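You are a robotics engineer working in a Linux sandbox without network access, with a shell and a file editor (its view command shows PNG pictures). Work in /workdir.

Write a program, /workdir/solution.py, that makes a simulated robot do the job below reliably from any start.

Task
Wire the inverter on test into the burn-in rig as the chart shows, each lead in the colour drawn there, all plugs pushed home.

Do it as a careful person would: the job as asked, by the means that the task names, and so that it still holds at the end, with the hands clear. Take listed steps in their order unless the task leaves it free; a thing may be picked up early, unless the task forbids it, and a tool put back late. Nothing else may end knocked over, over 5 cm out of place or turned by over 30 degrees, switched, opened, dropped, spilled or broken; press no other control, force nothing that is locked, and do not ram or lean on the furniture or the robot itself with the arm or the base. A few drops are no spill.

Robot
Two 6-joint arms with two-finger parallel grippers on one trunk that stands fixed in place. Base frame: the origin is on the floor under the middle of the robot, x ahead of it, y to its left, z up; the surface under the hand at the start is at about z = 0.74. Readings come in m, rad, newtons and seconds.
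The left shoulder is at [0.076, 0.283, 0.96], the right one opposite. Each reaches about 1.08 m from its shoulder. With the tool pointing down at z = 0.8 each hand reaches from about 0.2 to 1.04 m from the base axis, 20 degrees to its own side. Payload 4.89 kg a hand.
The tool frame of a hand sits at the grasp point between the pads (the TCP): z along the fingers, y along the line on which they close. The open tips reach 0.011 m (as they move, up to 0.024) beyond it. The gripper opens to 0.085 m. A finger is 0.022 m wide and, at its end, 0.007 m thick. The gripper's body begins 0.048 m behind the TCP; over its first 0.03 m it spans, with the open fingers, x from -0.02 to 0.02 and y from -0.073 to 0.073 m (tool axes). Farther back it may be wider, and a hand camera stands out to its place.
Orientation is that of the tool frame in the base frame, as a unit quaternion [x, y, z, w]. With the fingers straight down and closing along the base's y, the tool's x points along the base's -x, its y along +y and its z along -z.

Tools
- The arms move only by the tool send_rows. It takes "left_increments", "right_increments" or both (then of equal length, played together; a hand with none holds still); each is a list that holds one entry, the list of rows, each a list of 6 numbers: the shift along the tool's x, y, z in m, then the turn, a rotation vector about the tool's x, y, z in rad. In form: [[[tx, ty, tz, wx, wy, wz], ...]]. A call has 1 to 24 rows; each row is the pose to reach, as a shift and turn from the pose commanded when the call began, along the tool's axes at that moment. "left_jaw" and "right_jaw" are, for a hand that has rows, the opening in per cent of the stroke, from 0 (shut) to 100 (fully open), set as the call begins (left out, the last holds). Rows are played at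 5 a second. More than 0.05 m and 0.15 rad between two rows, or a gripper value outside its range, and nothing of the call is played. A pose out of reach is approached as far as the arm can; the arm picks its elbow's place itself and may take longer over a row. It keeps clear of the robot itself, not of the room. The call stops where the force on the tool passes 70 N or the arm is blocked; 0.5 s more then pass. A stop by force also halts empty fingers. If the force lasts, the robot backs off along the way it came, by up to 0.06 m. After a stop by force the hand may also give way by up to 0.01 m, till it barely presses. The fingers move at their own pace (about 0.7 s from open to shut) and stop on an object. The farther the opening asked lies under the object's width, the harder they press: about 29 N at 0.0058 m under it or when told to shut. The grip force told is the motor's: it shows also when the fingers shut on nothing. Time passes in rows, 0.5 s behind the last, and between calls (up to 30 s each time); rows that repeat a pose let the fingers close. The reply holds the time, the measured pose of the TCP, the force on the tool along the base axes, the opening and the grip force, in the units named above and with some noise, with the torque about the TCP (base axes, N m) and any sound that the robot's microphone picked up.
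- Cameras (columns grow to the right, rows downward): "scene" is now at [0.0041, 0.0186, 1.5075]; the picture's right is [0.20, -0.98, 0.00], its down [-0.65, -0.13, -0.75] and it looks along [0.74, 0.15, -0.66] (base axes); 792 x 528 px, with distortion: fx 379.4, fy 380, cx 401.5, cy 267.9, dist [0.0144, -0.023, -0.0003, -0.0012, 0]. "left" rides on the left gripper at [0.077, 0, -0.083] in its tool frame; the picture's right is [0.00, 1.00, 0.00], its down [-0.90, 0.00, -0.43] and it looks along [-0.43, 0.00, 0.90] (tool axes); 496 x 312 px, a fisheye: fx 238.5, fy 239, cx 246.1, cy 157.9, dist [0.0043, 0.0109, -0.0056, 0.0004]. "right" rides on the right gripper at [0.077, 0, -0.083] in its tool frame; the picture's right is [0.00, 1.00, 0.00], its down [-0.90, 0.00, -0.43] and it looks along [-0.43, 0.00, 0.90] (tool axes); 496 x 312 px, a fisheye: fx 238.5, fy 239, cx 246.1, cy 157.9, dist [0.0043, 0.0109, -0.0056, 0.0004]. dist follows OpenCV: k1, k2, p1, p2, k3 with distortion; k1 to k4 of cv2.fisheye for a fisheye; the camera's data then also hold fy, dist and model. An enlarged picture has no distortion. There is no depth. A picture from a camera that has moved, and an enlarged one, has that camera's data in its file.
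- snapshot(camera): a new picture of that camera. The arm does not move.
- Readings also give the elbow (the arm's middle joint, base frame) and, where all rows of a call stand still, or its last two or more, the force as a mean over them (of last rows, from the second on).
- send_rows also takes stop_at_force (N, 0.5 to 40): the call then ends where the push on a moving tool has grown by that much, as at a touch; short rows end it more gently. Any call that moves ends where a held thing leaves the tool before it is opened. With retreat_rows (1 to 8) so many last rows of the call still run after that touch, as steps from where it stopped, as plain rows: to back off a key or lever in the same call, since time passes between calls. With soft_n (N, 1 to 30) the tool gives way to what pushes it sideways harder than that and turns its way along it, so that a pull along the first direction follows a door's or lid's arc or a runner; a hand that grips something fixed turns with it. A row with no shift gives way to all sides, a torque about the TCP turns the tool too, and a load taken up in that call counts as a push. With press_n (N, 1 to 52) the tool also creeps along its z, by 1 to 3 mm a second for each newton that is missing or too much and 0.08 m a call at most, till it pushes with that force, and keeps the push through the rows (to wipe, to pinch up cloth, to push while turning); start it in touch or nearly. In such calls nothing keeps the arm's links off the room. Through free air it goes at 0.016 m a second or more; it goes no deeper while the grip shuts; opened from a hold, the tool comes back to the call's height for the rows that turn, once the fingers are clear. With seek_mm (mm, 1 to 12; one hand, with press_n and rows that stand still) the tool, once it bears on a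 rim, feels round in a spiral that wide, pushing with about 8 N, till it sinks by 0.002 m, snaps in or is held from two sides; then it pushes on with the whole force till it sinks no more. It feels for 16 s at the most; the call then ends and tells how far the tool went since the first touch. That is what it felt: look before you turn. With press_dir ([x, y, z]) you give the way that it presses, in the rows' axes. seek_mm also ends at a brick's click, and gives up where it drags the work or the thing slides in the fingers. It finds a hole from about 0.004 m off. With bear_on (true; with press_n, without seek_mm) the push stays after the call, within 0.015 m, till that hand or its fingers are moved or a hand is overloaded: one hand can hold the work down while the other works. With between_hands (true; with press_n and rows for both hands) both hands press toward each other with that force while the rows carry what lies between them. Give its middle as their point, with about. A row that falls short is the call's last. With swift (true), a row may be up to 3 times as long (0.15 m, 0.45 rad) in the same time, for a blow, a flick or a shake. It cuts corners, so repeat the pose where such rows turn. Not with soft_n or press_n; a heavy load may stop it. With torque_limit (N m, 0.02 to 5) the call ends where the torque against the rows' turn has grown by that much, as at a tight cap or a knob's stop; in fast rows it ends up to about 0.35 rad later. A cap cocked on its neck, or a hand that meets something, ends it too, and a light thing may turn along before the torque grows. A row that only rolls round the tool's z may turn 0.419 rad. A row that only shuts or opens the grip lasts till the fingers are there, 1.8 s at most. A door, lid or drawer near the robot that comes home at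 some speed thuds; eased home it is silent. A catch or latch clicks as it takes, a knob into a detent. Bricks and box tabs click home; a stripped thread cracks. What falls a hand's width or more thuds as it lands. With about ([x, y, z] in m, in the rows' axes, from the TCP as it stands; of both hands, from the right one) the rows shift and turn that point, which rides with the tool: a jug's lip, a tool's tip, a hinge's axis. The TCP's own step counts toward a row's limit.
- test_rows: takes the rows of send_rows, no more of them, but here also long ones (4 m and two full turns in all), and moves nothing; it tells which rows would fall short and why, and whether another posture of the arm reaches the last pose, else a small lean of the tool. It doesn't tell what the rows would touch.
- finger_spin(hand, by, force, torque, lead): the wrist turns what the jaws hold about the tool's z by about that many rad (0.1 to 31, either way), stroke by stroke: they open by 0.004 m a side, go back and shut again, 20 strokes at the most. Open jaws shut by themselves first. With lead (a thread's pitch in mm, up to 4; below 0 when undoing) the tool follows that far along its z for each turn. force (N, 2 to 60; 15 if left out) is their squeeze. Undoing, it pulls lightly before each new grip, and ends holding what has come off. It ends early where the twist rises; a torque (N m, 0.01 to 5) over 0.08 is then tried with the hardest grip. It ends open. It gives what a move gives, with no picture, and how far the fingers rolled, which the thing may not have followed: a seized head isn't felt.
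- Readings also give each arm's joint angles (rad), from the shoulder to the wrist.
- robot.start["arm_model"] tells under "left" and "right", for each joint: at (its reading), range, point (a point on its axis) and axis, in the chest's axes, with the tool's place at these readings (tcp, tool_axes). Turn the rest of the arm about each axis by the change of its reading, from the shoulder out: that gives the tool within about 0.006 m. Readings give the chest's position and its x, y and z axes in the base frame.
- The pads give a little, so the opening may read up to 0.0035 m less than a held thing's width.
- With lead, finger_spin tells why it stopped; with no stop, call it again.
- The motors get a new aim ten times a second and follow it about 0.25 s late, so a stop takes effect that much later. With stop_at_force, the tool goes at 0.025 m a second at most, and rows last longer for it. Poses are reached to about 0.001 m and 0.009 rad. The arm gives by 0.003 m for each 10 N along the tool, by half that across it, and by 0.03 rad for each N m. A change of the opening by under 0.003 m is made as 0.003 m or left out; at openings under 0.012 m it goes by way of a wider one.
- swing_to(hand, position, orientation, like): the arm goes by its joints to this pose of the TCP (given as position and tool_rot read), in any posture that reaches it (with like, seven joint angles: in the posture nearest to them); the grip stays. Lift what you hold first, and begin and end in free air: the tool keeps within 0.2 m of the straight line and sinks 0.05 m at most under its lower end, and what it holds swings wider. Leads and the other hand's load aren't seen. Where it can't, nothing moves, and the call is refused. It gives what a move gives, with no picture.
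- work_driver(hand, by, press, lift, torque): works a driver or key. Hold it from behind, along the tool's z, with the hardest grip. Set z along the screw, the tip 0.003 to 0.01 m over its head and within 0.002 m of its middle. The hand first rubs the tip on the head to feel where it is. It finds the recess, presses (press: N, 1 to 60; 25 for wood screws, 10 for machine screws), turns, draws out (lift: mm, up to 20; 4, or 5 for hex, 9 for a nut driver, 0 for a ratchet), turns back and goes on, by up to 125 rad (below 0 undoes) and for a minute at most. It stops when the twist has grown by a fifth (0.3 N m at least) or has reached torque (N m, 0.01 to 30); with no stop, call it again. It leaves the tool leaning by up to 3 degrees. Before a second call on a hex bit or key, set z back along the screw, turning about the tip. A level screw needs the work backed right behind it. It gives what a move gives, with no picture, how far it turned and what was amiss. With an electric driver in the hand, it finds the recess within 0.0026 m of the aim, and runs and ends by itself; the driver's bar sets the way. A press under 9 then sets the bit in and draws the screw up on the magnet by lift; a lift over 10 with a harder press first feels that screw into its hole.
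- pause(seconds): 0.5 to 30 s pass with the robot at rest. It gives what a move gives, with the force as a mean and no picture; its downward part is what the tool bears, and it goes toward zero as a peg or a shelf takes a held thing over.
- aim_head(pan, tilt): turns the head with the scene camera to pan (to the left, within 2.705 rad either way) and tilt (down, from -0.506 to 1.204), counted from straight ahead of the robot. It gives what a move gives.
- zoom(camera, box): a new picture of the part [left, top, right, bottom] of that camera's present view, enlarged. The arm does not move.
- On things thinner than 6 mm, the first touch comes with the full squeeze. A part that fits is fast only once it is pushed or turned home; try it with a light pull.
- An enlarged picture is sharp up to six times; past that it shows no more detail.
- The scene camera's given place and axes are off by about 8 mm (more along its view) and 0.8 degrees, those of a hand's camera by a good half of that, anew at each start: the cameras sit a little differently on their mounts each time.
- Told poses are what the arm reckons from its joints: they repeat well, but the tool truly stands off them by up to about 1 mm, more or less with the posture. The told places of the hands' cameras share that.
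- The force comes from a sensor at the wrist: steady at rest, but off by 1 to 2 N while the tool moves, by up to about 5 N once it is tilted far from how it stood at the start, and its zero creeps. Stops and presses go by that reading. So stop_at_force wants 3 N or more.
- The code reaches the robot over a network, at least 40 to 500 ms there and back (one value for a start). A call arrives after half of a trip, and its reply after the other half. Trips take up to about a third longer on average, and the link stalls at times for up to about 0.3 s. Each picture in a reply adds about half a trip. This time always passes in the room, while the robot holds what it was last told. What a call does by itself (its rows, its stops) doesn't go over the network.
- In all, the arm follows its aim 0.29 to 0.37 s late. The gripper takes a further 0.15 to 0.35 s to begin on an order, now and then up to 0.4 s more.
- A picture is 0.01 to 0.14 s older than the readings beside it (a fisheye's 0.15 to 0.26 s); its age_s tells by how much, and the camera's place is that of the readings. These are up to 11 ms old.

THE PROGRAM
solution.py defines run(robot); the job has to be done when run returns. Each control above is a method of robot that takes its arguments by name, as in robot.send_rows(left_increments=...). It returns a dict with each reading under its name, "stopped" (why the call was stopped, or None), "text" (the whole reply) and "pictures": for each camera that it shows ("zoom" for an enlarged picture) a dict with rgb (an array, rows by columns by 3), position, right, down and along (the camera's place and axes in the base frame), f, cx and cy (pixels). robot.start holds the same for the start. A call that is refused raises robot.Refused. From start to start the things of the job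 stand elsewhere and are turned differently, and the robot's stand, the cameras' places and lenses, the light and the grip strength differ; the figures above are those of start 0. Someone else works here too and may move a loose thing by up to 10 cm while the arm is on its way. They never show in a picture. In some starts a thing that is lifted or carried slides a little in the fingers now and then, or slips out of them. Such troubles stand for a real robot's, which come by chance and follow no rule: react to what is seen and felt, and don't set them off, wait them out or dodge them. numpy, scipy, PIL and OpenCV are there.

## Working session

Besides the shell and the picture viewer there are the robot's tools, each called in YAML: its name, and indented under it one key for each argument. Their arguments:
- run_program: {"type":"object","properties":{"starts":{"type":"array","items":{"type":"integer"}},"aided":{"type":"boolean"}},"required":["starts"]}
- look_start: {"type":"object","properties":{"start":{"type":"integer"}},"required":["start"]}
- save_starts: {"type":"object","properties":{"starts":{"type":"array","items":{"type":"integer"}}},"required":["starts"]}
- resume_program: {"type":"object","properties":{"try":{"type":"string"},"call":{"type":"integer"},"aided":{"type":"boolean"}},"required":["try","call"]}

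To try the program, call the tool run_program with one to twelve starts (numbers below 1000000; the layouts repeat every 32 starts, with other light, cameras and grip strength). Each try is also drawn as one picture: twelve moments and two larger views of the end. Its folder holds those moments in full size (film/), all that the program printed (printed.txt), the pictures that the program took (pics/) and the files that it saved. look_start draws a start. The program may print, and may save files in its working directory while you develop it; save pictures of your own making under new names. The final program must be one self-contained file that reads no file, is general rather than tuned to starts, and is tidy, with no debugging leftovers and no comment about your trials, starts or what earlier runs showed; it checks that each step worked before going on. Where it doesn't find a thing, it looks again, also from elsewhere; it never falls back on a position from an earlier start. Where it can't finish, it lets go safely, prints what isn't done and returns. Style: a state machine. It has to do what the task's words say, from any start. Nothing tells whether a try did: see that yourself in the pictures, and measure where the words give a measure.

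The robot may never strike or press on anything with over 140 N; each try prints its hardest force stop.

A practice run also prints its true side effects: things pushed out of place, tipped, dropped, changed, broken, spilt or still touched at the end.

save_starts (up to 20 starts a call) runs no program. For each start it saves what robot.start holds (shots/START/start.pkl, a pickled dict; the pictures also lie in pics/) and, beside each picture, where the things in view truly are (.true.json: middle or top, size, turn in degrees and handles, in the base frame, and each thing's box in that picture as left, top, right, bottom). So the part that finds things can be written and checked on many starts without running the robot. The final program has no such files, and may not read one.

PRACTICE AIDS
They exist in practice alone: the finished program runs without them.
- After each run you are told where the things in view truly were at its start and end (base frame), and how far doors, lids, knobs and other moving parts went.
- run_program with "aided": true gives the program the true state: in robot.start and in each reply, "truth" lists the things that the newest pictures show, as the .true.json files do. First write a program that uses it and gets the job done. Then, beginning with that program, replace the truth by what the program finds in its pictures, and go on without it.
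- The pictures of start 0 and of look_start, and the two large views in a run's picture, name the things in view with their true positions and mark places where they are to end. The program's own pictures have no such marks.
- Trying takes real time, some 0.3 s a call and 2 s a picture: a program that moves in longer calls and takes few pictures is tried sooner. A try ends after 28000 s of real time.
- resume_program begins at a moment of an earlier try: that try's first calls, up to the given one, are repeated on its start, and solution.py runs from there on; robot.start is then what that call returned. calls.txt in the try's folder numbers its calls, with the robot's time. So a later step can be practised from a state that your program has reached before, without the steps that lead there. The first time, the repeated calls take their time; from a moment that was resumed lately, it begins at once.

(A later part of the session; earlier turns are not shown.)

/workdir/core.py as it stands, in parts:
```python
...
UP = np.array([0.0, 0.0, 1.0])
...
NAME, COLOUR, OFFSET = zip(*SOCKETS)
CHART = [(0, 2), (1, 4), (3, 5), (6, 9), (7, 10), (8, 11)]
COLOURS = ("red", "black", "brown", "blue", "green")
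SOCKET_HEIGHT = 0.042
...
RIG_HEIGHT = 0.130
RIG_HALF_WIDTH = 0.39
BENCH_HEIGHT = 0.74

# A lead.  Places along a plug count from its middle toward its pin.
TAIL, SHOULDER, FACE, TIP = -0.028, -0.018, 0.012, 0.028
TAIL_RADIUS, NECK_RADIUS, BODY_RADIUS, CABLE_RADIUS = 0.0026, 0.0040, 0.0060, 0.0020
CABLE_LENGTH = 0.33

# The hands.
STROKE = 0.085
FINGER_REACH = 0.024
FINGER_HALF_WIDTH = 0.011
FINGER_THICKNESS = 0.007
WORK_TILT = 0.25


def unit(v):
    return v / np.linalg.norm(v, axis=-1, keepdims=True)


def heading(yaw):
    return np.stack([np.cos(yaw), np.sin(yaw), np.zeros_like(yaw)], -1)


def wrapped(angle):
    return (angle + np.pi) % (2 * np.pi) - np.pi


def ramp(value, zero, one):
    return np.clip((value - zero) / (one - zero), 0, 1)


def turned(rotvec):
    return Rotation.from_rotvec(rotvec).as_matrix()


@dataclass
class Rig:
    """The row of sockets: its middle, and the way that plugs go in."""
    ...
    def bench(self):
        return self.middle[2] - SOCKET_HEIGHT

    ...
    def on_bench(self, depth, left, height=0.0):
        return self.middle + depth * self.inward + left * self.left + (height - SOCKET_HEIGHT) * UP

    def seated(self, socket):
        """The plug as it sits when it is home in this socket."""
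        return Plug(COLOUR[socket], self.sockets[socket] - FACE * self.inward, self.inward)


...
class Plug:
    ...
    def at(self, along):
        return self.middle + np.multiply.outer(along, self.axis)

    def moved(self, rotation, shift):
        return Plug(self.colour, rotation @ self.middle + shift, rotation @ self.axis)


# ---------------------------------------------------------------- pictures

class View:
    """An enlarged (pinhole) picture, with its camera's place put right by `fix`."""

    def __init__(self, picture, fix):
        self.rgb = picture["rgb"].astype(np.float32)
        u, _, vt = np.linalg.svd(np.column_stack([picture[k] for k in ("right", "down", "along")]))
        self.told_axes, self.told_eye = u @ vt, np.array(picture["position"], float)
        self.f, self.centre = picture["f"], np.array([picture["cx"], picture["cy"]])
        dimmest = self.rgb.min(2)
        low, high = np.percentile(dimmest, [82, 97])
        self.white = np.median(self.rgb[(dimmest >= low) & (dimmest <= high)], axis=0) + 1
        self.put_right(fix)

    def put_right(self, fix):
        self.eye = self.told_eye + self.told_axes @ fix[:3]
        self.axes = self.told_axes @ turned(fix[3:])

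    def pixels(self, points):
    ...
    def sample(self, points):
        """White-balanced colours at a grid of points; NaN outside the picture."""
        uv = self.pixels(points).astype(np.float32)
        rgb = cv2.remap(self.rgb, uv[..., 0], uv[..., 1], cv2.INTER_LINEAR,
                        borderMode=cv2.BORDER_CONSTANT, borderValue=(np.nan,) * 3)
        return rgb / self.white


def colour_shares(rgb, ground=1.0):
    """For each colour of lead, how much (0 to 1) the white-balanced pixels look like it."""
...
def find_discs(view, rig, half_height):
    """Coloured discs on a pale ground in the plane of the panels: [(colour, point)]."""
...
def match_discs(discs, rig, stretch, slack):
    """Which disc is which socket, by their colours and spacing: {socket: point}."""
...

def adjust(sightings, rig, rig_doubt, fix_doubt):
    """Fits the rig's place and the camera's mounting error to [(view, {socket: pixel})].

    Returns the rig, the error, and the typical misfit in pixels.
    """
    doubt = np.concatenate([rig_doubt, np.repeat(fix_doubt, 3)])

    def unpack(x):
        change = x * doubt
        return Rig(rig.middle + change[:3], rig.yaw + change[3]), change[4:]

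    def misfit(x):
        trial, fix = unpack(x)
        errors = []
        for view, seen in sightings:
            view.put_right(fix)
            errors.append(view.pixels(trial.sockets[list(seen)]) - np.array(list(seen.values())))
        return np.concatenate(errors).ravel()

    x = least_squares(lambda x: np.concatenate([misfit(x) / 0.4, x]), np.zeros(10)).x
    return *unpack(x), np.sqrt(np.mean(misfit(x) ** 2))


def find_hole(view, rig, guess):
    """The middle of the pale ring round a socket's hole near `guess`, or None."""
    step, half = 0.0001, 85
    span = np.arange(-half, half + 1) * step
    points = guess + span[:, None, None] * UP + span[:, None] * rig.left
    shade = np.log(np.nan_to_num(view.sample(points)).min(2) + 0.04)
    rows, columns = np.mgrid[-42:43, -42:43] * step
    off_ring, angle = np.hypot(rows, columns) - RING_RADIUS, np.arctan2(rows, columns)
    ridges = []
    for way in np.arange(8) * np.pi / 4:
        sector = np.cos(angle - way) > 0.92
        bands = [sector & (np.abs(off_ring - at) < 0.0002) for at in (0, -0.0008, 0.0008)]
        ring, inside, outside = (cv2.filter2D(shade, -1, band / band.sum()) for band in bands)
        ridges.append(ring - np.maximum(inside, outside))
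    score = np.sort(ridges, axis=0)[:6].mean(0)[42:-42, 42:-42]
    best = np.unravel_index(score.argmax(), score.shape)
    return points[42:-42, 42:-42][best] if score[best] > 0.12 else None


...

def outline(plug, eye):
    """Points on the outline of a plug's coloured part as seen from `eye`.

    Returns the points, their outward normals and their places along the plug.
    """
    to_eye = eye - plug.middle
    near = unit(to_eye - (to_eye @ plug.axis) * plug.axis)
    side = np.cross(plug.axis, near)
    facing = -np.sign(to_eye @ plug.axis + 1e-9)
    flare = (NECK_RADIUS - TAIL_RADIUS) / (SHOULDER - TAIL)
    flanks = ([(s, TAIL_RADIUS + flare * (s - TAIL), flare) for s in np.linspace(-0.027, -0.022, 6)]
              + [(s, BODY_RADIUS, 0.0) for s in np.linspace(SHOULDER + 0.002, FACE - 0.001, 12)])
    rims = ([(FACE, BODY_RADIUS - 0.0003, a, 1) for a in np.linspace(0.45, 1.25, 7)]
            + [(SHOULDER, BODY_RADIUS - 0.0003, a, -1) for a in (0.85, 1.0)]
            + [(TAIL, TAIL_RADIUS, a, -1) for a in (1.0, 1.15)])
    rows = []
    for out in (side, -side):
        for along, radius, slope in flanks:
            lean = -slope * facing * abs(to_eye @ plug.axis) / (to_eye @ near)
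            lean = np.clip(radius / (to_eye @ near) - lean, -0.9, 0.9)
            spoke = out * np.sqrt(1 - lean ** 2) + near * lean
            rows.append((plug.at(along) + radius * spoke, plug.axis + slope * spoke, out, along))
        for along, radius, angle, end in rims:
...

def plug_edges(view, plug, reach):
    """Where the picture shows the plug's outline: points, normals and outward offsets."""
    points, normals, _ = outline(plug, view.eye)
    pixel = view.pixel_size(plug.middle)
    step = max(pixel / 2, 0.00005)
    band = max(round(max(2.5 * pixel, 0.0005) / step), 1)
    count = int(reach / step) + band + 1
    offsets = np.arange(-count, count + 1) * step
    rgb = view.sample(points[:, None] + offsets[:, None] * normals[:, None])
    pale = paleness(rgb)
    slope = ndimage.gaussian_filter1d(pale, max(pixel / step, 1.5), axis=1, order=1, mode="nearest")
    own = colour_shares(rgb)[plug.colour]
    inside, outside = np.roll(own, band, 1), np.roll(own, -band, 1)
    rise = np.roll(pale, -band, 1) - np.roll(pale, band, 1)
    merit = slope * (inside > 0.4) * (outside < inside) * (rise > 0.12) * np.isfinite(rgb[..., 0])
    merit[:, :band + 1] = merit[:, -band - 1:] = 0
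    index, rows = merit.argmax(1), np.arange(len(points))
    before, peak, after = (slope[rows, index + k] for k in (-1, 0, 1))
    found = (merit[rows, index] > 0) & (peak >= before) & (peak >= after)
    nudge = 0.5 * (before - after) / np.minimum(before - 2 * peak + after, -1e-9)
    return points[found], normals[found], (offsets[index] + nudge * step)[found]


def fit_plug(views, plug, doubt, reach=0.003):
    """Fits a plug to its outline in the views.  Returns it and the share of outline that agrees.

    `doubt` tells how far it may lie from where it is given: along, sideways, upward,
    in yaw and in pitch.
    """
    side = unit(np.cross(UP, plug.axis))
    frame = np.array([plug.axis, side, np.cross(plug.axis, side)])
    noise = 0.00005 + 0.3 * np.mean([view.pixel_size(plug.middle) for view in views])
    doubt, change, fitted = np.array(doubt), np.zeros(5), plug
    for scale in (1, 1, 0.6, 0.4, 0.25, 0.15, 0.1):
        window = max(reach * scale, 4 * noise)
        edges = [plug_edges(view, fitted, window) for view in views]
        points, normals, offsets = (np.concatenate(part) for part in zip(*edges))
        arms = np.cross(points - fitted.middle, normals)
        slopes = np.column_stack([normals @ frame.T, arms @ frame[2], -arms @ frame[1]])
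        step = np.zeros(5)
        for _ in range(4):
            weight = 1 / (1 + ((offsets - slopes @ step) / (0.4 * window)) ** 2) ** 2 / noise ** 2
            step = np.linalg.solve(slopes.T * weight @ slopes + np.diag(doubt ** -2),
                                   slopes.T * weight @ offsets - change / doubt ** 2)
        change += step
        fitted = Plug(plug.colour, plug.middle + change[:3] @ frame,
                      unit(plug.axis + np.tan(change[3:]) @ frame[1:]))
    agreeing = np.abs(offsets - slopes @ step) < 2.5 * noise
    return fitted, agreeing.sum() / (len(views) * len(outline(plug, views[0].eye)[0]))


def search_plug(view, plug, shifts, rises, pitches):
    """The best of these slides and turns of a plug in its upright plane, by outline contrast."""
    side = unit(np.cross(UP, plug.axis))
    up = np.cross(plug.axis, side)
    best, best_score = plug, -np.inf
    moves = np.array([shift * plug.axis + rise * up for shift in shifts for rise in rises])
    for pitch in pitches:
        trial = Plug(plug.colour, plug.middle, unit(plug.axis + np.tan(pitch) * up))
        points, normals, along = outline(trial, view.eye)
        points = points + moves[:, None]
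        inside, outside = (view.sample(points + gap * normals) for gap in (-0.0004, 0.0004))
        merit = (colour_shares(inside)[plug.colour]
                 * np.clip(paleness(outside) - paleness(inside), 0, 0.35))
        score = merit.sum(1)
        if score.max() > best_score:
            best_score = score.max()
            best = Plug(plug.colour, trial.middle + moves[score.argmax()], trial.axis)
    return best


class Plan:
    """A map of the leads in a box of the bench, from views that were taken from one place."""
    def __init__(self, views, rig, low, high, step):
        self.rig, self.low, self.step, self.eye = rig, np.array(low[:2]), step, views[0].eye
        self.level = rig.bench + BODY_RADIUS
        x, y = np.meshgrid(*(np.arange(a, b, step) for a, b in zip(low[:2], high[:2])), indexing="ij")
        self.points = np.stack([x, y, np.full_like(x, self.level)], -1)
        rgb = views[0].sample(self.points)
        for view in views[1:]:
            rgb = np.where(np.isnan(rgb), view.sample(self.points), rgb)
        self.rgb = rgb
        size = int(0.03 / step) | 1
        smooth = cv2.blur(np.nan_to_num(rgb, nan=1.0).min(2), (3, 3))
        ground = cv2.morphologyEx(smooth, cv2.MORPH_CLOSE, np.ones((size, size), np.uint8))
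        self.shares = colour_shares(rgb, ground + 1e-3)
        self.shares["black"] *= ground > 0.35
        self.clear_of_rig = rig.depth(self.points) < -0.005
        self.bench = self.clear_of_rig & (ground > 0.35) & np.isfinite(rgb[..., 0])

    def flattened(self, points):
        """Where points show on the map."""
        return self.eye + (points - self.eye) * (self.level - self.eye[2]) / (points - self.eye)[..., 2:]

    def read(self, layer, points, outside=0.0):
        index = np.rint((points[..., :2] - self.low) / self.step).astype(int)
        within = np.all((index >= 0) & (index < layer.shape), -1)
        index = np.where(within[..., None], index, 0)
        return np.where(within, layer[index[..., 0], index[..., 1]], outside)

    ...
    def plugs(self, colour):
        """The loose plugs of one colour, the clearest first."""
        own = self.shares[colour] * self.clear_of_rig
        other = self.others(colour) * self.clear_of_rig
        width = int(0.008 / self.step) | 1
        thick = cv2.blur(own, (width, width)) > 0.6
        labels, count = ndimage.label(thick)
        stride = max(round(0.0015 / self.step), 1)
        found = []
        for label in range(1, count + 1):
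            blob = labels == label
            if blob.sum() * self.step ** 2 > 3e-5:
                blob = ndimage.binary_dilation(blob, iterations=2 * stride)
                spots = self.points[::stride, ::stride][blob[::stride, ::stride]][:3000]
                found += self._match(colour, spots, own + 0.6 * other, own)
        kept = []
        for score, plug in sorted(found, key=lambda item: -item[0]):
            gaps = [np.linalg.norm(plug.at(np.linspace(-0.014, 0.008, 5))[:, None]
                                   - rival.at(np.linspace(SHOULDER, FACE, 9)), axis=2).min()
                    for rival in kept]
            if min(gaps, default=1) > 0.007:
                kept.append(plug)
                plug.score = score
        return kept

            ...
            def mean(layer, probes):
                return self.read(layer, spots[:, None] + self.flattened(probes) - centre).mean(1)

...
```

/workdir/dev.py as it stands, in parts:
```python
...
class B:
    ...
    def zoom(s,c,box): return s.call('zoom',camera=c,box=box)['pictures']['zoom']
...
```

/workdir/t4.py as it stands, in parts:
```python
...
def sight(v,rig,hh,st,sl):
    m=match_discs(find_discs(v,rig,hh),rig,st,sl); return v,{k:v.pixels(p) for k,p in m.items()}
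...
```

```bash
cd /workdir && python - <<'E'
import re
p='src/a_head.py'; s=open(p).read()
s=s.replace('''TAIL_RADIUS, NECK_RADIUS, BODY_RADIUS, CABLE_RADIUS = 0.0026, 0.0040, 0.0060, 0.0020
CABLE_LENGTH = 0.33
''','''TAIL_RADIUS, NECK_RADIUS, BODY_RADIUS, RIM_RADIUS = 0.0026, 0.0040, 0.0060, 0.0054
CABLE_RADIUS, CABLE_LENGTH = 0.002, 0.35
''')
s=s.replace('''FINGER_THICKNESS = 0.007
WORK_TILT = 0.25
''','''FINGER_THICKNESS = 0.007
WORK_TILT = 0.25
ARM_FOOT = np.array([0.06, 0.42])
ARM_REACH = 0.90
WRIST_LENGTH = 0.25
ARM_GIVE = 0.00022
''')
s=s.replace('''@dataclass
class Rig:''','''def pointing(yaw, tilt):
    """The tool's axes when its fingers point down, leaning by `tilt` toward `yaw`."""
    return turned(yaw * UP) @ turned([0, -tilt, 0]) @ np.diag([-1.0, 1.0, -1.0])


@dataclass
class Pose:
    position: np.ndarray
    axes: np.ndarray

    @property
    def yaw(self):
        return np.arctan2(-self.axes[0, 1], self.axes[1, 1])

    def shifted(self, shift):
        return Pose(self.position + shift, self.axes)

    def local(self, points):
        return (points - self.position) @ self.axes

    def outer(self, points):
        return self.position + points @ self.axes.T


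@dataclass
class Rig:''')
s=s.replace('''@dataclass
class Plug:''','''@dataclass(eq=False)
class Plug:''')
s=s.replace('''    def moved(self, rotation, shift):
        return Plug(self.colour, rotation @ self.middle + shift, rotation @ self.axis)
''','''    def seen_from(self, pose):
        return Plug(self.colour, pose.local(self.middle), self.axis @ pose.axes)

    def carried_by(self, pose):
        return Plug(self.colour, pose.outer(self.middle), pose.axes @ self.axis)
''')
open(p,'w').write(s)

p='src/b_vision.py'; s=open(p).read()
s=s.replace('''class View:
''','''def camera_pose(picture):
    u, _, vt = np.linalg.svd(np.column_stack([picture[k] for k in ("right", "down", "along")]))
    return Pose(np.array(picture["position"], float), u @ vt)


class View:
''')
s=s.replace('''        u, _, vt = np.linalg.svd(np.column_stack([picture[k] for k in ("right", "down", "along")]))
        self.told_axes, self.told_eye = u @ vt, np.array(picture["position"], float)
''','''        self.told = camera_pose(picture)
''')
s=s.replace('''        self.eye = self.told_eye + self.told_axes @ fix[:3]
        self.axes = self.told_axes @ turned(fix[3:])
''','''        self.eye = self.told.outer(fix[:3])
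        self.axes = self.told.axes @ turned(fix[3:])
''')
s=s.replace('''def adjust(sightings''','''def sight(view, rig, half_height, stretch, slack):
    """The view, with the sockets that it shows: (view, {socket: pixel})."""
    match = match_discs(find_discs(view, rig, half_height), rig, stretch, slack)
    return view, {socket: view.pixels(point) for socket, point in match.items()}


def adjust(sightings''')
s=s.replace('''def outline(plug, eye):
    """Points on the outline of a plug's coloured part as seen from `eye`.

    Returns the points, their outward normals and their places along the plug.
    """''','''def outline(plug, eye, held=False):
    """Points on the outline of a plug's coloured part as seen from `eye`.

    Returns the points, their outward normals and their places along the plug.  The flanks
    of a held plug's body are left out, since the fingers touch them.
    """''')
s=s.replace('''    flanks = ([(s, TAIL_RADIUS + flare * (s - TAIL), flare) for s in np.linspace(-0.027, -0.022, 6)]
              + [(s, BODY_RADIUS, 0.0) for s in np.linspace(SHOULDER + 0.002, FACE - 0.001, 12)])
    rims = ([(FACE, BODY_RADIUS - 0.0003, a, 1) for a in np.linspace(0.45, 1.25, 7)]
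            + [(SHOULDER, BODY_RADIUS - 0.0003, a, -1) for a in (0.85, 1.0)]
''','''    taper = (RIM_RADIUS - BODY_RADIUS) / (FACE - TAIL)
    flanks = [(s, TAIL_RADIUS + flare * (s - TAIL), flare) for s in np.linspace(-0.027, -0.023, 6)]
    if not held:
        flanks += [(s, BODY_RADIUS + taper * (s - TAIL), taper) for s in np.linspace(-0.016, 0.011, 12)]
    rims = ([(FACE, RIM_RADIUS, a, 1) for a in np.linspace(0.45, 1.15, 7)]
            + [(SHOULDER, RIM_RADIUS, a, -1) for a in (0.85, 1.0)]
''')
s=s.replace('''def plug_edges(view, plug, reach):''','''def plug_edges(view, plug, reach, held):''')
s=s.replace('''    points, normals, _ = outline(plug, view.eye)
    pixel''','''    points, normals, _ = outline(plug, view.eye, held)
    pixel''')
s=s.replace("def fit_plug(views, plug, doubt, reach=0.003):","def fit_plug(views, plug, doubt, reach=0.003, held=False):")
s=s.replace("plug_edges(view, fitted, window) for","plug_edges(view, fitted, window, held) for")
s=s.replace("len(outline(plug, views[0].eye)[0]))","len(outline(plug, views[0].eye, held)[0]))")
s=s.replace('''def search_plug(view, plug, shifts, rises, pitches):
    """The best of these slides and turns of a plug in its upright plane, by outline contrast."""''','''def search_held_plug(view, plug):
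    """Where a plug may have slid to between the fingers, by the contrast along its outline."""''')
s=s.replace('''    moves = np.array([shift * plug.axis + rise * up for shift in shifts for rise in rises])
    for pitch in pitches:''','''    moves = np.array([shift * plug.axis + rise * up for shift in np.linspace(-0.01, 0.01, 41)
                      for rise in np.linspace(-0.005, 0.005, 11)])
    for pitch in np.linspace(-0.4, 0.4, 17):''')
s=s.replace("outline(trial, view.eye)","outline(trial, view.eye, held=True)")
s=s.replace('''    """The middle of the pale ring round a socket's hole near `guess`, or None."""''','''    """The middle of the pale ring round a socket's hole near `guess`, or None.

    Of the points on the line of sight it gives the nearest to `guess`.
    """''')
s=s.replace('''    return points[42:-42, 42:-42][best] if score[best] > 0.12 else None
''','''    if score[best] < 0.12:
        return None
    ray = unit(points[42:-42, 42:-42][best] - view.eye)
    return view.eye + ray * (ray @ (guess - view.eye))
''')
s=s.replace('''        self.rgb = rgb
        size = int(0.03 / step) | 1
        smooth = cv2.blur(np.nan_to_num(rgb, nan=1.0).min(2), (3, 3))
        ground = cv2.morphologyEx(smooth, cv2.MORPH_CLOSE, np.ones((size, size), np.uint8))
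        self.shares = colour_shares(rgb, ground + 1e-3)
        self.shares["black"] *= ground > 0.35
        self.clear_of_rig = rig.depth(self.points) < -0.005
        self.bench = self.clear_of_rig & (ground > 0.35) & np.isfinite(rgb[..., 0])
''','''        size = int(0.04 / step) | 1
        smooth = cv2.blur(np.nan_to_num(rgb, nan=1.0).min(2), (3, 3))
        ground = cv2.morphologyEx(smooth, cv2.MORPH_CLOSE, np.ones((size, size), np.uint8))
        self.shares = colour_shares(rgb, ground + 1e-3)
        depth = rig.depth(self.points)
        for colour in ("black", "green"):
            self.shares[colour] *= (ground > 0.35) & (depth > -BENCH_DEPTH)
        self.bench = (depth < -0.005) & (depth > -BENCH_DEPTH)
        self.taken = np.maximum(np.minimum(sum(self.shares.values()), 1), np.isnan(rgb[..., 0]))
''')
s=s.replace("self.shares[colour] * self.clear_of_rig","self.shares[colour] * self.bench").replace("self.others(colour) * self.clear_of_rig","self.others(colour) * self.bench")
s=s.replace("                plug.score = score\n","").replace("for score, plug in sorted(found","for _, plug in sorted(found")
open(p,'w').write(s)
p='src/a_head.py'; s=open(p).read()
s=s.replace("BENCH_HEIGHT = 0.74\n","BENCH_HEIGHT = 0.74\nBENCH_DEPTH = 0.28\n")
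open(p,'w').write(s)
E
cat > src/c_robot.py <<'E'


# ---------------------------------------------------------------- the robot

class Camera:
    """Takes enlarged pictures; `fix` is the error of its mounting, as far as it is known."""

    def __init__(self, robot, name):
        picture = robot.start["pictures"][name]
        self.robot, self.name, self.fix = robot, name, np.zeros(6)
        self.f, self.centre = picture["f"], np.array([picture["cx"], picture["cy"]])
        self.size = np.array(picture["rgb"].shape[1::-1])
        self.fisheye = picture.get("model") == "fisheye"

    def look(self, pose, points):
        """A view of the box round these points, for the camera standing at `pose`."""
        local = pose.local(np.array(points))
        radius = np.linalg.norm(local[:, :2], axis=1, keepdims=True) + 1e-9
        angle = np.minimum(np.arctan2(radius, local[:, 2:]), 1.3)
        pixels = self.centre + self.f * local[:, :2] / radius * (angle if self.fisheye else np.tan(angle))
        low = np.clip(pixels.min(0), 0, self.size - 40)
        high = np.clip(pixels.max(0), low + 40, self.size)
        box = [int(edge) for edge in (*low, *high)]
        return View(self.robot.zoom(camera=self.name, box=box)["pictures"]["zoom"], self.fix)


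class Arm:
    """An arm with its gripper and its camera.  `rig` is the rig as that camera sees it."""

    def __init__(self, robot, name):
        self.robot, self.name, self.side = robot, name, 1 if name == "left" else -1
        self.foot = ARM_FOOT * [1, self.side]
        self.camera, self.rig, self.yaw = Camera(robot, name), None, 0.0
        self._read(robot.start)
        eye = camera_pose(robot.start["pictures"][name])
        self.mount = Pose(self.pose.local(eye.position), self.pose.axes.T @ eye.axes)

    def _read(self, reply):
        self.pose = Pose(np.array(reply[f"{self.name}_position"]),
                         Rotation.from_quat(reply[f"{self.name}_tool_rot"]).as_matrix())
        self.yaw += wrapped(self.pose.yaw - self.yaw)
        self.force = np.array(reply[f"{self.name}_ft_force"])
        self.width = reply[f"{self.name}_width"]
        self.stopped = reply["stopped"]
        self.snapped = "snap" in reply["text"]

    def _send(self, rows, opening=None, **options):
        options[f"{self.name}_increments"] = [np.asarray(rows, float).tolist()]
        if opening is not None:
            options[f"{self.name}_jaw"] = 100 * opening / STROKE
        self._read(self.robot.send_rows(**options))

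    def wrist(self, pose):
        return (pose.position - WRIST_LENGTH * pose.axes[:, 2])[:2] - self.foot

    def roll(self, pose):
        """How far the wrist is rolled at this pose."""
        return wrapped(pose.yaw - np.arctan2(*self.wrist(pose)[::-1]))

    def reaches(self, pose):
        return np.linalg.norm(self.wrist(pose)) < ARM_REACH and abs(self.roll(pose)) < 2.8

    def _route(self, goals, paces):
        """Poses that lead through the goals without winding the wrist past its ends."""
        route, start, yaw = [], self.pose, self.yaw
        for goal, pace in zip(goals, np.broadcast_to(paces, len(goals))):
            turn = np.arctan2(*self.wrist(goal)[::-1]) + self.roll(goal) - yaw
            lean = Rotation.from_matrix((turned(turn * UP) @ start.axes).T @ goal.axes).as_rotvec()
            shift = goal.position - start.position
            count = int(max(np.linalg.norm(shift) / pace,
                            (abs(turn) + np.linalg.norm(lean)) / np.clip(5 * pace, 0.03, 0.14))) + 1
            route += [Pose(start.position + share * shift,
                           turned(share * turn * UP) @ start.axes @ turned(share * lean))
                      for share in np.arange(1, count + 1) / count]
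            start, yaw = goal, yaw + turn
        return route

    def move(self, *goals, pace=0.045, opening=None, **options):
        """Goes through the goals by `pace` metres a row.  Tells whether nothing stopped it."""
        route = self._route(goals, pace) + [goals[-1]]
        for first in range(0, len(route), 20):
            rows = [[*self.pose.local(pose.position),
                     *Rotation.from_matrix(self.pose.axes.T @ pose.axes).as_rotvec()]
                    for pose in route[first:first + 20]]
            if first:
                lead = np.multiply.outer([1 / 3, 2 / 3], rows[0])
                rows = [*lead, *rows]
            self._send(rows, opening, **options)
            if self.stopped:
                return False
        return True

    def settle(self, goal):
        """Takes out what is left of the way to the goal."""
        for _ in range(2):
            if np.linalg.norm(goal.position - self.pose.position) > 0.0005:
                self.move(goal, pace=0.01)

    def set_jaws(self, opening):
        self._send(np.zeros((4, 6)), opening)

    def seek(self, direction):
        """Feels round for a hole in what the held pin bears on, and pushes the pin in."""
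        self._send(np.zeros((3, 6)), press_n=15, seek_mm=5, press_dir=(direction @ self.pose.axes).tolist())

    def rise(self, level):
        if self.pose.position[2] < level - 0.005:
            self.move(self.pose.shifted((level - self.pose.position[2]) * UP))

    def park(self):
        """Takes the hand out of the scene camera's view of the bench."""
        goal = Pose(np.array([0.5, 0.62 * self.side, BENCH_HEIGHT + 0.26]), pointing(0.0, 0.0))
        if np.linalg.norm(goal.position - self.pose.position) > 0.02:
            self.travel(goal)

    def travel(self, *goals, **options):
        """Goes to the goals by way of a height that clears the rig."""
        level = BENCH_HEIGHT + RIG_HEIGHT + 0.045
        ends = [end.shifted(max(level - end.position[2], 0) * UP) for end in (self.pose, goals[0])]
        return self.move(*ends, *goals, **options)

    def look(self, points):
        eye = Pose(self.pose.outer(self.mount.position), self.pose.axes @ self.mount.axes)
        return self.camera.look(eye, points)


def around(points, margin):
    """The points, each with its neighbours at this distance along the base's axes."""
    return (np.atleast_2d(points)[:, None] + margin * np.vstack([np.eye(3), -np.eye(3)])).reshape(-1, 3)


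# ---------------------------------------------------------------- grips

@dataclass
class Grip:
    """Fingers set down on the bench on either side of a point."""
    point: np.ndarray
    yaw: float
    tilt: float
    opening: float

    def pose(self, bench):
        axes = pointing(self.yaw, self.tilt)
        height = bench + FINGER_REACH * np.cos(self.tilt) + FINGER_HALF_WIDTH * np.sin(self.tilt)
        return Pose(self.point + axes[:, 2] * (height - self.point[2]) / axes[2, 2], axes)

    def footprint(self, inner):
        """Points that the fingers cover or sweep, from `inner` off the grip's middle outward."""
        along = np.linspace(-1, 1, 17) * (FINGER_HALF_WIDTH + 0.001)
        across = np.arange(inner, self.opening / 2 + FINGER_THICKNESS + 0.0015, 0.001)
        across = np.concatenate([across, -across])
        return (self.point + along[:, None, None] * heading(self.yaw)
                + across[:, None] * heading(self.yaw + np.pi / 2)).reshape(-1, 3)


def fixed_things(rig, filled):
    """Points on the rig and on the plugs that sit in it."""
    lefts = np.arange(-RIG_HALF_WIDTH, RIG_HALF_WIDTH, 0.01)
    section = [(0, height) for height in np.arange(0, RIG_HEIGHT, 0.01)]
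    section += [(depth, RIG_HEIGHT) for depth in np.arange(0, 0.1, 0.02)]
    points = [rig.on_bench(depth, lefts[:, None], height) for depth, height in section]
    points += [around(rig.seated(i).at(np.arange(TAIL, FACE, 0.005)), BODY_RADIUS) for i in filled]
    return np.vstack(points)


def hand_hits(pose, opening, points, margin=0.004):
    """Whether the hand or its camera, at this pose or on the way up from it, meets the points."""
    levels = [-0.2, -0.078, -0.048, -0.02, 0.0, FINGER_REACH]
    half_x = [0.045, 0.038, 0.02, 0.015, FINGER_HALF_WIDTH, FINGER_HALF_WIDTH]
    half_y = [0.045, 0.073, 0.066, opening / 2 + 0.03, opening / 2 + 0.015, opening / 2 + FINGER_THICKNESS]
    points = points[np.linalg.norm((points - pose.position)[:, :2], axis=1) < 0.17]
    x, y, z = pose.local(np.vstack([points - rise * UP for rise in (0, 0.02, 0.04, 0.07)])).T
    fingers = ((z < FINGER_REACH + margin) & (np.abs(x) < np.interp(z, levels, half_x) + margin)
               & (np.abs(y) < np.interp(z, levels, half_y) + margin))
    camera = (z < -0.055) & (z > -0.15) & (x > 0) & (x < 0.11) & (np.abs(y) < 0.035)
    return bool(np.any(fingers | camera))


def clutter(plan, plugs, grip, inner):
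    """How much of other leads lies where the fingers go, in square millimetres."""
    points = grip.footprint(inner)
    taken = plan.read(plan.taken, plan.flattened(points), 1.0) > 0.5
    if plugs:
        pins = np.vstack([plug.at(np.linspace(FACE, TIP, 6)) for plug in plugs])
        taken |= np.linalg.norm((points[:, None] - pins)[..., :2], axis=2).min(1) < 0.0025
    return 1.5 * taken.sum()


def plug_grip(plan, plug, others, fixed):
    """The best grip on a plug's body for putting it in, and its cost; under FREE it is clear."""
    best, least = None, np.inf
    for along, opening, aside in itertools.product((-0.009, -0.0065, -0.0115, -0.004),
                                                   (0.022, 0.018), (0, -0.0015, 0.0015)):
        point = plug.at(along) + aside * heading(plug.yaw + np.pi / 2)
        grip = Grip(point, plug.yaw, WORK_TILT, opening)
        cost = (clutter(plan, others, grip, BODY_RADIUS + 0.002 + abs(aside)) + 800 * abs(along + 0.009)
                + 500 * (0.022 - opening + abs(aside)))
        if cost < least and not hand_hits(grip.pose(plan.rig.bench), opening, fixed):
            best, least = grip, cost
    return best, least
E
cat > src/e_job.py <<'E'


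# ---------------------------------------------------------------- the job

FREE = 15


class Job:
    """The state machine.  Each state is a method that returns the next, or None at the end."""

    def __init__(self, robot):
        self.robot = robot
        self.arms = [Arm(robot, "left"), Arm(robot, "right")]
        self.scene, self.scene_pose, self.scene_sighting = Camera(robot, "scene"), None, None
        self.rig, self.plan, self.loose, self.filled = None, None, [], set()
        self.arm = self.plug = self.socket = self.grip = self.held = self.overhead = self.hole = None
        self.setbacks = np.zeros(12, int)

    def run(self):
        state = self.locate_rig
        while state:
            state = state()

    def setback(self, why):
        print(f"{NAME[self.socket]}: {why}")
        self.setbacks[self.socket] += 1

    # ---- finding things

    def locate_rig(self):
        for arm in self.arms:
            arm.park()
        for pan, tilt in ((0.0, 0.72), (0.15, 0.6), (-0.15, 0.85)):
            self.robot.aim_head(pan=pan, tilt=tilt)
            self.scene_pose = camera_pose(self.robot.snapshot(camera="scene")["pictures"]["scene"])
            for distance in (0.83, 0.7, 1.0):
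                guess = Rig(np.array([distance, 0.0, BENCH_HEIGHT + SOCKET_HEIGHT]))
                view = self.scene.look(self.scene_pose, around([guess.on_bench(0, left) for left in (-0.35, 0.35)], 0.12))
                self.scene_sighting = sight(view, guess, 0.12, 0.25, 0.4)
                if len(self.scene_sighting[1]) >= 6:
                    self.rig, _, _ = adjust([self.scene_sighting], guess, [0.3, 0.3, 0.005, 0.1], [0.006, 0.01])
                    return self.calibrate
        print("The rig's sockets were not found.")
        return self.give_up

    def calibrate(self):
        """Each hand looks at the sockets from several sides, which tells how its camera sits."""
        for arm in self.arms:
            sightings = []
            for left, height, tilt, yaw in ((0.30, 0.12, 0.4, -0.5), (0.22, 0.15, 0.3, 0.0),
                                            (0.12, 0.10, 0.7, 0.0), (0.05, 0.12, 0.4, 0.5)):
                pose = Pose(self.rig.on_bench(-0.11, left * arm.side, height),
                            pointing(self.rig.yaw + yaw * arm.side, tilt))
                (arm.move if sightings else arm.travel)(pose, opening=STROKE)
                near = self.rig.on_bench(0, (left + 0.15 * yaw) * arm.side, SOCKET_HEIGHT)
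                view = arm.look(around([near + 0.11 * way * self.rig.left for way in (-1, 1)], 0.04))
                sightings.append(sight(view, self.rig, 0.04, 0.12, 0.05))
            print([list(s[1]) for s in sightings])  # dev
            sightings = [sighting for sighting in sightings if sighting[1]]
            if len(sightings) < 3:
                print(f"The {arm.name} hand's camera did not find the sockets.")
                return self.give_up
            arm.rig, arm.camera.fix, misfit = adjust(sightings, self.rig, [0.03, 0.03, 0.01, 0.05], [0.004, 0.008])
            print(arm.rig, arm.camera.fix, misfit)  # dev
            arm.park()
        self.rig = Rig(np.mean([arm.rig.middle for arm in self.arms], 0),
                       np.mean([arm.rig.yaw for arm in self.arms]))
        _, self.scene.fix, misfit = adjust([self.scene_sighting], self.rig, [1e-5] * 4, [0.006, 0.01])
        print(self.scene.fix, misfit)  # dev
        return self.survey

    def survey(self):
        """Finds which sockets are filled and where the loose plugs lie."""
        for arm in self.arms:
            arm.park()
        rig = self.rig
        views = [self.scene.look(self.scene_pose, [rig.on_bench(depth, left + side) for side in (-0.21, 0.21)
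                                                   for depth in (-0.34, 0.07)])
                 for left in (0.0, 0.38, -0.38)]
        self.plan = Plan(views, rig, rig.on_bench(-0.36, -0.6), rig.on_bench(0.05, 0.6), 0.001)
        self.filled = {i for i in range(12) if sits_in(views, rig, i)}
        self.loose = []
        for colour in COLOURS:
            wanted = sum(COLOUR[i] == colour for i in range(12) if i not in self.filled)
            fits = [fit_plug(views_of(views, plug), plug, [0.003, 0.003, 0.0003, 0.1, 0.01])
                    for plug in (self.plan.plugs(colour) if wanted else [])]
            fits.sort(key=lambda fit: -fit[1])
            self.loose += [plug for plug, agreement in fits[:wanted] if agreement > 0.3]
            if wanted: print(colour, [(p.middle[:2].round(3), round(np.degrees(p.yaw)), round(a, 2)) for p, a in fits])  # dev
        print("filled", sorted(self.filled))  # dev
        return self.choose if len(self.filled) < 12 else self.finish

    # ---- one plug

    def choose(self):
        options = [option for option in moves(self.plan, self.loose, self.filled)
                   if self.setbacks[option[2]] < 6]
        if not options:
            return self.give_up
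        _, self.plug, self.socket = min(options, key=lambda option: option[0] + self.setbacks[option[2]])
        poses = [Grip(plug.middle, plug.yaw, WORK_TILT, 0).pose(self.rig.bench)
                 for plug in (self.plug, self.rig.seated(self.socket))]
        self.arm = min(self.arms, key=lambda arm: max(np.linalg.norm(arm.wrist(pose)) for pose in poses))
        print("==", self.socket, self.arm.name, self.plug, [(round(o[0], 2), o[2]) for o in options])  # dev
        return self.inspect

    def inspect(self):
        """Looks at the plug from above, and picks a grip."""
        arm, rig, plug = self.arm, self.arm.rig, self.plug
        axes = pointing(rig.yaw, 0.1)
        eye = plug.middle - 0.05 * rig.inward + 0.26 * UP
        arm.travel(Pose(eye - axes @ arm.mount.position, axes), opening=0.05)
        self.overhead = arm.look(around(plug.at(-0.008), 0.06))
        plan = Plan([self.overhead], rig, plug.at(-0.008) - 0.055, plug.at(-0.008) + 0.055, 0.0005)
        near = [found for found in plan.plugs(plug.colour) if np.linalg.norm(found.middle - plug.middle) < 0.015]
        if not near:
            self.setback("the plug is no longer where it was seen")
            return self.survey
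        others = [other for other in self.loose if other is not plug]
        self.plug, agreement = fit_plug([self.overhead], near[0], [0.002, 0.002, 0.001, 0.1, 0.02])
        self.grip, cost = plug_grip(plan, self.plug, others, fixed_things(rig, self.filled))
        print("inspect", self.plug, round(agreement, 2), self.grip, cost)  # dev
        if cost > 4 * FREE:
            self.setback("the fingers have no room")
            return self.survey
        return self.grasp

    def grasp(self):
        arm, rig = self.arm, self.arm.rig
        pose = self.grip.pose(rig.bench)
        hover = pose.shifted(0.03 * UP)
        arm.travel(hover.shifted(0.03 * UP), hover, opening=self.grip.opening + 0.01)
        view = arm.look(around(self.plug.at(np.array([TAIL, FACE])), 0.012))
        plug, agreement = fit_plug([self.overhead, view], self.plug, [0.002, 0.002, 0.002, 0.05, 0.1])
        print("hover", plug, round(agreement, 2))  # dev
        if fit_plug([view], plug, [0.001, 0.001, 0.001, 0.02, 0.02])[1] < 0.3:
            self.setback("the plug has moved")
            return self.survey
        arm.move(pose.shifted(0.006 * UP), pose.shifted(-0.004 * UP), pace=[0.005, 0.0013],
                 opening=self.grip.opening, stop_at_force=4)
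        print("touch", arm.pose.position - pose.position, arm.force, bool(arm.stopped))  # dev
        if arm.pose.position[2] > pose.position[2] + 0.006:
            self.setback("the fingers came down on something")
            return self.survey
        arm.move(arm.pose.shifted(0.0005 * UP), arm.pose.shifted(0.0005 * UP), arm.pose.shifted(0.0005 * UP), opening=0.0)
        print("shut", arm.pose.position - pose.position, arm.force, arm.width)  # dev
        if not 0.0095 < arm.width < 0.0135:
            self.setback("the fingers did not close on the plug alone")
            return self.let_go
        self.held = centred(plug.seen_from(arm.pose))
        view = arm.look(around(plug.at(np.array([TAIL, TIP])), 0.012))
        plug, agreement = fit_plug([view], self.held.carried_by(arm.pose), [0.001, 0.002, 0.0004, 0.02, 0.015], held=True)
        print("held", self.held, "->", plug.seen_from(arm.pose), round(agreement, 2))  # dev
        self.held = plug.seen_from(arm.pose)
        return self.carry

    def presenting(self, tip):
        """The pose at which the held plug points straight at the panels with its tip here."""
        axes = pointing(self.arm.rig.yaw, WORK_TILT)
        axis = axes @ self.held.axis
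        axes = turned(np.clip(np.cross(axis, self.arm.rig.inward), -0.2, 0.2)) @ axes
        return Pose(tip - axes @ self.held.at(TIP), axes)

    def holding(self):
        return self.arm.width > 0.008

    def carry(self):
        arm, rig = self.arm, self.arm.rig
        socket = rig.sockets[self.socket]
        lifted = arm.pose.shifted(0.075 * UP)
        arm.move(arm.pose.shifted(0.015 * UP), lifted, self.presenting(socket - 0.04 * rig.inward + 0.035 * UP),
                 self.presenting(socket - 0.02 * rig.inward), pace=[0.008, 0.02, 0.025, 0.015])
        print("carried", arm.force, arm.width, arm.stopped)  # dev
        if not self.holding():
            self.setback("the plug slipped out of the fingers")
            return self.let_go
        return self.aim

    def aim(self):
        """Finds the plug and the hole in one picture."""
        arm, rig = self.arm, self.arm.rig
        socket, expected = rig.sockets[self.socket], self.held.carried_by(arm.pose)
        view = arm.look(around([expected.at(TAIL), socket], 0.012))
        plug, agreement = fit_plug([view], expected, [0.0005, 0.0005, 0.0004, 0.01, 0.015], 0.001, held=True)
        other, better = fit_plug([view], search_held_plug(view, expected), [0.002, 0.001, 0.002, 0.02, 0.08], 0.0015, held=True)
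        print("aim", (plug.at(TIP) - expected.at(TIP)).round(4), plug.axis.round(3), round(agreement, 2), "loose", (other.at(TIP) - expected.at(TIP)).round(4), other.axis.round(3), round(better, 2))  # dev
        if agreement < 0.6 and better > agreement + 0.15:
            plug = other
        self.held = plug.seen_from(arm.pose)
        hole = find_hole(view, rig, socket)
        print("hole", None if hole is None else (hole - socket).round(4))  # dev
        self.hole = socket if hole is None else hole
        return self.enter

    def sunk(self):
        """How far the pin is in its socket."""
        bend = ARM_GIVE * 0 * self.arm.force
        return (self.arm.pose.outer(self.held.at(TIP)) + bend - self.hole) @ self.arm.rig.inward

    def enter(self):
        arm, inward = self.arm, self.arm.rig.inward
        before = self.presenting(self.hole - 0.004 * inward)
        arm.move(before, pace=0.008)
        arm.settle(before)
        off = arm.pose.position - before.position  # dev
        arm.move(before.shifted(0.012 * inward), pace=0.0015, stop_at_force=9)
        print("enter", off.round(4), round(self.sunk(), 4), arm.force, bool(arm.stopped))  # dev
        if self.sunk() < 0.003:
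            arm.seek(inward)
            print("SEEK", (arm.pose.outer(self.held.at(TIP)) - self.hole).round(4), arm.force, arm.snapped, arm.stopped)  # dev
            if arm.snapped:
                return self.release
        if self.sunk() < 0.003:
            self.setback("the pin did not find its hole")
            return self.put_down
        return self.push

    def push(self):
        arm, inward = self.arm, self.arm.rig.inward
        for _ in range(6):
            way = max(TIP - FACE - self.sunk(), 0) + 0.002
            arm.move(arm.pose.shifted(way * inward), pace=0.002)
            print("push", round(self.sunk(), 4), arm.force, arm.snapped)  # dev
            if arm.snapped or self.sunk() > TIP - FACE + 0.004 or -arm.force @ inward > 50:
                break
        return self.release

    def release(self):
        arm = self.arm
        arm.move(arm.pose.shifted(ARM_GIVE * arm.force), pace=0.002)
        print("relaxed", round(self.sunk(), 4), arm.force)  # dev
        return self.let_go

    def put_down(self):
        arm, rig = self.arm, self.arm.rig
        back = arm.pose.shifted(-0.06 * rig.inward)
        arm.move(back, pace=0.01)
        arm.move(back.shifted(-SOCKET_HEIGHT * UP), pace=0.004, stop_at_force=4)
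        return self.let_go

    def let_go(self):
        self.arm.set_jaws(0.022)
        self.arm.move(self.arm.pose.shifted(0.04 * UP - 0.005 * self.rig.inward), pace=0.015)
        return self.survey

    # ---- the end

    def finish(self):
        print("All six leads are in.")

    def give_up(self):
        for arm in self.arms:
            arm.park()
        print("Not plugged in:", ", ".join(NAME[i] for i in range(12) if i not in self.filled))


def run(robot):
    Job(robot).run()
E
cat > src/d_plan.py <<'E'


def centred(held):
    """A plug in the tool's frame, as the closing fingers centre it."""
    return Plug(held.colour, held.middle * [1, 0, 1], unit(held.axis * [1, 0, 1]))


# ---------------------------------------------------------------- what to do next

def views_of(views, plug):
    """The first of the views that shows the whole plug."""
    ends = around(plug.at(np.array([TAIL, FACE])), 0.01)[None]
    return [view for view in views if np.isfinite(view.sample(ends)).all()][:1] or views[:1]


def sits_in(views, rig, socket):
    """Whether the views show a plug of the socket's colour standing out of it."""
    plug = rig.seated(socket)
    rgb = views_of(views, plug)[0].sample(plug.at(np.linspace(-0.02, -0.006, 12))[None])
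    return colour_shares(rgb, 0.8)[plug.colour].mean() > 0.5


def leads(plan, loose, filled):
    """Sorts the loose plugs by the lines of the chart: [(empty sockets, plugs)], left to right."""
    found = []
    for colour in COLOURS:
        lines = [[i for i in line if i not in filled] for line in CHART if COLOUR[line[0]] == colour]
        begun = [plan.rig.seated(i) for line in CHART for i in line
                 if COLOUR[i] == colour and i in filled and not filled.issuperset(line)]
        lines = sorted((line for line in lines if line), key=len)
        plugs = sorted((plug for plug in loose if plug.colour == colour), key=lambda plug: -plug.middle[1])
        if len(lines) == 1:
            found.append((lines[0], plugs))
        elif lines:
            ends = begun + plugs
            links = np.array([plan.links(end, ends) for end in ends]).reshape(len(ends), len(ends))
            print(links.round(1))  # dev
            links = np.pad(links + links.T, (0, 4 - len(ends)), constant_values=-30)
            pairing = max((((0, 1), (2, 3)), ((0, 2), (1, 3)), ((0, 3), (1, 2))),
                          key=lambda pairs: sum(links[pair] for pair in pairs))
            found += [(line, [ends[i] for i in pair if len(begun) <= i < len(ends)])
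                      for line, pair in zip(lines, pairing)]
    return found


def loop(rig, line):
    """About where the cable of a line of the chart comes to lie."""
    first, second = (rig.seated(i).at(TAIL) for i in line)
    half = np.linalg.norm(second - first) / 2
    sag = np.sqrt(2 * (CABLE_LENGTH / np.pi) ** 2 - half ** 2)
    angles = np.linspace(0, np.pi, 40)[:, None]
    return (first + second) / 2 + (first - second) / 2 * np.cos(angles) - sag * np.sin(angles) * rig.inward


def moves(plan, loose, filled):
    """The plugs that could go in next: [(cost, plug, socket)]."""
    rig, fixed, options = plan.rig, fixed_things(plan.rig, filled), []
    for sockets, plugs in leads(plan, loose, filled):
        others = [plug for plug in loose if plug not in plugs]
        line = next(line for line in CHART if sockets[0] in line)
        gaps = [np.linalg.norm((loop(rig, line) - plug.at(-0.009))[:, :2], axis=1).min() for plug in others]
        covering = ramp(np.array(gaps), 0.04, 0.015).sum()
        pairs = zip(plugs, sockets) if len(plugs) == len(sockets) else itertools.product(plugs, sockets)
        for plug, socket in pairs:
            cost = plug_grip(plan, plug, [other for other in loose if other is not plug], fixed)[1]
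            way = rig.sockets[socket] - plug.middle
            crosses = any(0 < (mate.middle - plug.middle)[1] / (way[1] + 1e-9) < 1 for mate in plugs if mate is not plug)
            options.append((min(cost / FREE, 3) + covering + 2 * crosses + np.linalg.norm(way)
                            - 10 * (len(sockets) == 1), plug, socket))
    return options
E
cat > build.py <<'E'
import sys,re
src=''.join(open(f'/workdir/src/{n}.py').read() for n in ('a_head','b_vision','c_robot','d_plan','e_job'))
open('/workdir/core.py','w').write(src)
if 'final' in sys.argv:
    out=''.join(l for l in src.splitlines(True) if not l.rstrip().endswith('# dev'))
else:
    out=src+open('/workdir/src/z_dev.py').read()
open('/workdir/solution.py','w').write(out)
E
cat > src/z_dev.py <<'E'


def run(robot):
    import time, traceback, pickle
    np.set_printoptions(precision=4, suppress=True, linewidth=200)
    class Spy:
        def __init__(s): s.start, s.Refused, s.n, s.clock, s.log = robot.start, robot.Refused, 0, 0, []
        def __getattr__(s, name):
            def call(**k):
                s.n += 1
                r = getattr(robot, name)(**k)
                s.clock = r.get("clock", s.clock)
                heard = [l for l in r["text"].split("\n") if l.startswith("heard")]
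                if heard: print("   ", s.n, heard)
                if r.get("stopped") and "as much as was asked" not in r["stopped"]: print("   ", s.n, "STOPPED", r["stopped"][:200])
                return r
            return call
    spy = Spy(); job = Job(spy); t0 = time.time()
    state = job.locate_rig
    try:
        while state:
            print(f"[{state.__name__} call {spy.n} t {spy.clock} real {time.time() - t0:.0f}]")
            if state.__name__ == "survey":
                pickle.dump(dict(rig=job.rig, scene=job.scene.fix, pose=job.scene_pose, rigs=[a.rig for a in job.arms], fixes=[a.camera.fix for a in job.arms]).__repr__(), open("cal.pkl", "wb"))
                np.savez("cal.npz", rig=[*job.rig.middle, job.rig.yaw], scene=job.scene.fix, rigs=[[*a.rig.middle, a.rig.yaw] for a in job.arms], fixes=[a.camera.fix for a in job.arms])
            state = state()
    except Exception:
        print(traceback.format_exc())
E
sed -i '/pickle.dump(dict(rig=job.rig/d' src/z_dev.py
python build.py && python -c "import core"
```

```text
(no output)
```

run_program:
  starts: [0]

```text
start 0: the program ran to its end; ended at 542 s after 299 calls; force stops 0; side effects: none; picture: runs/009_start0/film.png
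truly, at the start (base frame, m): red test lead middle [0.571, 0.361, 0.743]; red banana plug middle [0.684, 0.341, 0.746], turned -116.0 degrees; red banana plug middle [0.656, 0.284, 0.746], turned -116.0 degrees; black test lead middle [0.533, 0.096, 0.744]; black banana plug middle [0.637, 0.132, 0.746], turned -88.0 degrees; black banana plug middle [0.648, 0.056, 0.746], turned -97.0 degrees; red test lead middle [0.616, 0.039, 0.743]; red banana plug middle [0.724, 0.075, 0.746], turned -89.0 degrees; red banana plug middle [0.727, 0.011, 0.746], turned -89.0 degrees; brown test lead middle [0.587, -0.172, 0.743]; brown banana plug middle [0.702, -0.171, 0.746], turned -106.0 degrees; brown banana plug middle [0.685, -0.232, 0.746], turned -106.0 degrees; blue test lead middle [0.573, -0.053, 0.743]; blue banana plug middle [0.685, -0.021, 0.746], turned -86.0 degrees; blue banana plug middle [0.682, -0.085, 0.746], turned -91.0 degrees; green test lead middle [0.566, -0.353, 0.743]
truly, at the end (base frame, m): red test lead middle [0.665, 0.252, 0.761]; red banana plug middle [0.77, 0.324, 0.782], turned -90.0 degrees; red banana plug middle [0.771, 0.183, 0.782], turned -90.0 degrees; black test lead middle [0.673, 0.168, 0.767]; black banana plug middle [0.771, 0.274, 0.782], turned -91.0 degrees; black banana plug middle [0.771, 0.061, 0.782], turned -90.0 degrees; red test lead middle [0.641, 0.035, 0.753]; red banana plug middle [0.725, 0.077, 0.746], turned -92.0 degrees; red banana plug middle [0.771, 0.015, 0.782], turned -90.0 degrees; brown test lead middle [0.67, -0.15, 0.762]; brown banana plug middle [0.77, -0.051, 0.782], turned -89.0 degrees; brown banana plug middle [0.771, -0.221, 0.782], turned -90.0 degrees; blue test lead middle [0.691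, -0.166, 0.777]; blue banana plug middle [0.771, -0.097, 0.782], turned -90.0 degrees; blue banana plug middle [0.771, -0.271, 0.782], turned -90.0 degrees; green test lead middle [0.667, -0.232, 0.768]
= 3 left Plug(colour='red', middle=array([0.725 , 0.0773, 0.7458]), axis=array([ 0.9994, -0.0346,  0.0025])) [(np.float64(-9.91), 3)]
[inspect call 275 t 502.9 real 798]
inspect Plug(colour='red', middle=array([0.725 , 0.0778, 0.7458]), axis=array([ 0.9992, -0.0391, -0.0037])) 0.86 Grip(point=array([0.7135, 0.0768, 0.7459]), yaw=np.float64(-0.03912679462051006), tilt=0.25, opening=0.022) 73.25
ammeter OUT: the fingers have no room
[survey call 277 t 508.2 real 801]
red [(array([0.725, 0.077]), -2, np.float64(0.88))]
brown []
filled [0, 1, 2, 4, 5, 6, 7, 8, 10, 11]
[choose call 281 t 512.6 real 808]
== 3 left Plug(colour='red', middle=array([0.7249, 0.0773, 0.7458]), axis=array([ 0.9994, -0.0356,  0.0034])) [(np.float64(-9.91), 3)]
[inspect call 281 t 512.6 real 808]
inspect Plug(colour='red', middle=array([0.7262, 0.077 , 0.7461]), axis=array([ 0.9993, -0.0367, -0.0031])) 0.86 Grip(point=array([0.7146, 0.076 , 0.7462]), yaw=np.float64(-0.036704332302726676), tilt=0.25, opening=0.022) 68.75
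ammeter OUT: the fingers have no room
[survey call 283 t 517.8 real 811]
red [(array([0.725, 0.077]), -2, np.float64(0.88))]
brown []
filled [0, 1, 2, 4, 5, 6, 7, 8, 10, 11]
[choose call 287 t 522.2 real 817]
== 3 left Plug(colour='red', middle=array([0.7249, 0.0773, 0.7458]), axis=array([ 0.9994, -0.0354,  0.0006])) [(np.float64(-9.91), 3)]
[inspect call 287 t 522.2 real 817]
inspect Plug(colour='red', middle=array([0.7256, 0.0774, 0.7461]), axis=array([ 0.9994, -0.0335, -0.0084])) 0.84 Grip(point=array([0.7141, 0.0763, 0.7462]), yaw=np.float64(-0.03347322591466303), tilt=0.25, opening=0.022) 68.75
ammeter OUT: the fingers have no room
[survey call 289 t 527.4 real 821]
red [(array([0.725, 0.077]), -2, np.float64(0.86))]
brown []
filled [0, 1, 2, 4, 5, 6, 7, 8, 10, 11]
[choose call 293 t 531.8 real 827]
== 3 left Plug(colour='red', middle=array([0.7249, 0.0773, 0.7458]), axis=array([ 0.9994, -0.0357, -0.    ])) [(np.float64(-9.91), 3)]
[inspect call 293 t 531.8 real 827]
inspect Plug(colour='red', middle=array([0.7258, 0.0775, 0.746 ]), axis=array([ 0.9993, -0.0362, -0.0042])) 0.91 Grip(point=array([0.7143, 0.0764, 0.746 ]), yaw=np.float64(-0.03621049310049598), tilt=0.25, opening=0.022) 73.25
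ammeter OUT: the fingers have no room
[survey call 295 t 537.0 real 831]
red [(array([0.725, 0.077]), -2, np.float64(0.84))]
brown []
filled [0, 1, 2, 4, 5, 6, 7, 8, 10, 11]
[choose call 299 t 541.4 real 836]
[give_up call 299 t 541.4 real 836]
Not plugged in: ammeter OUT, load L
```

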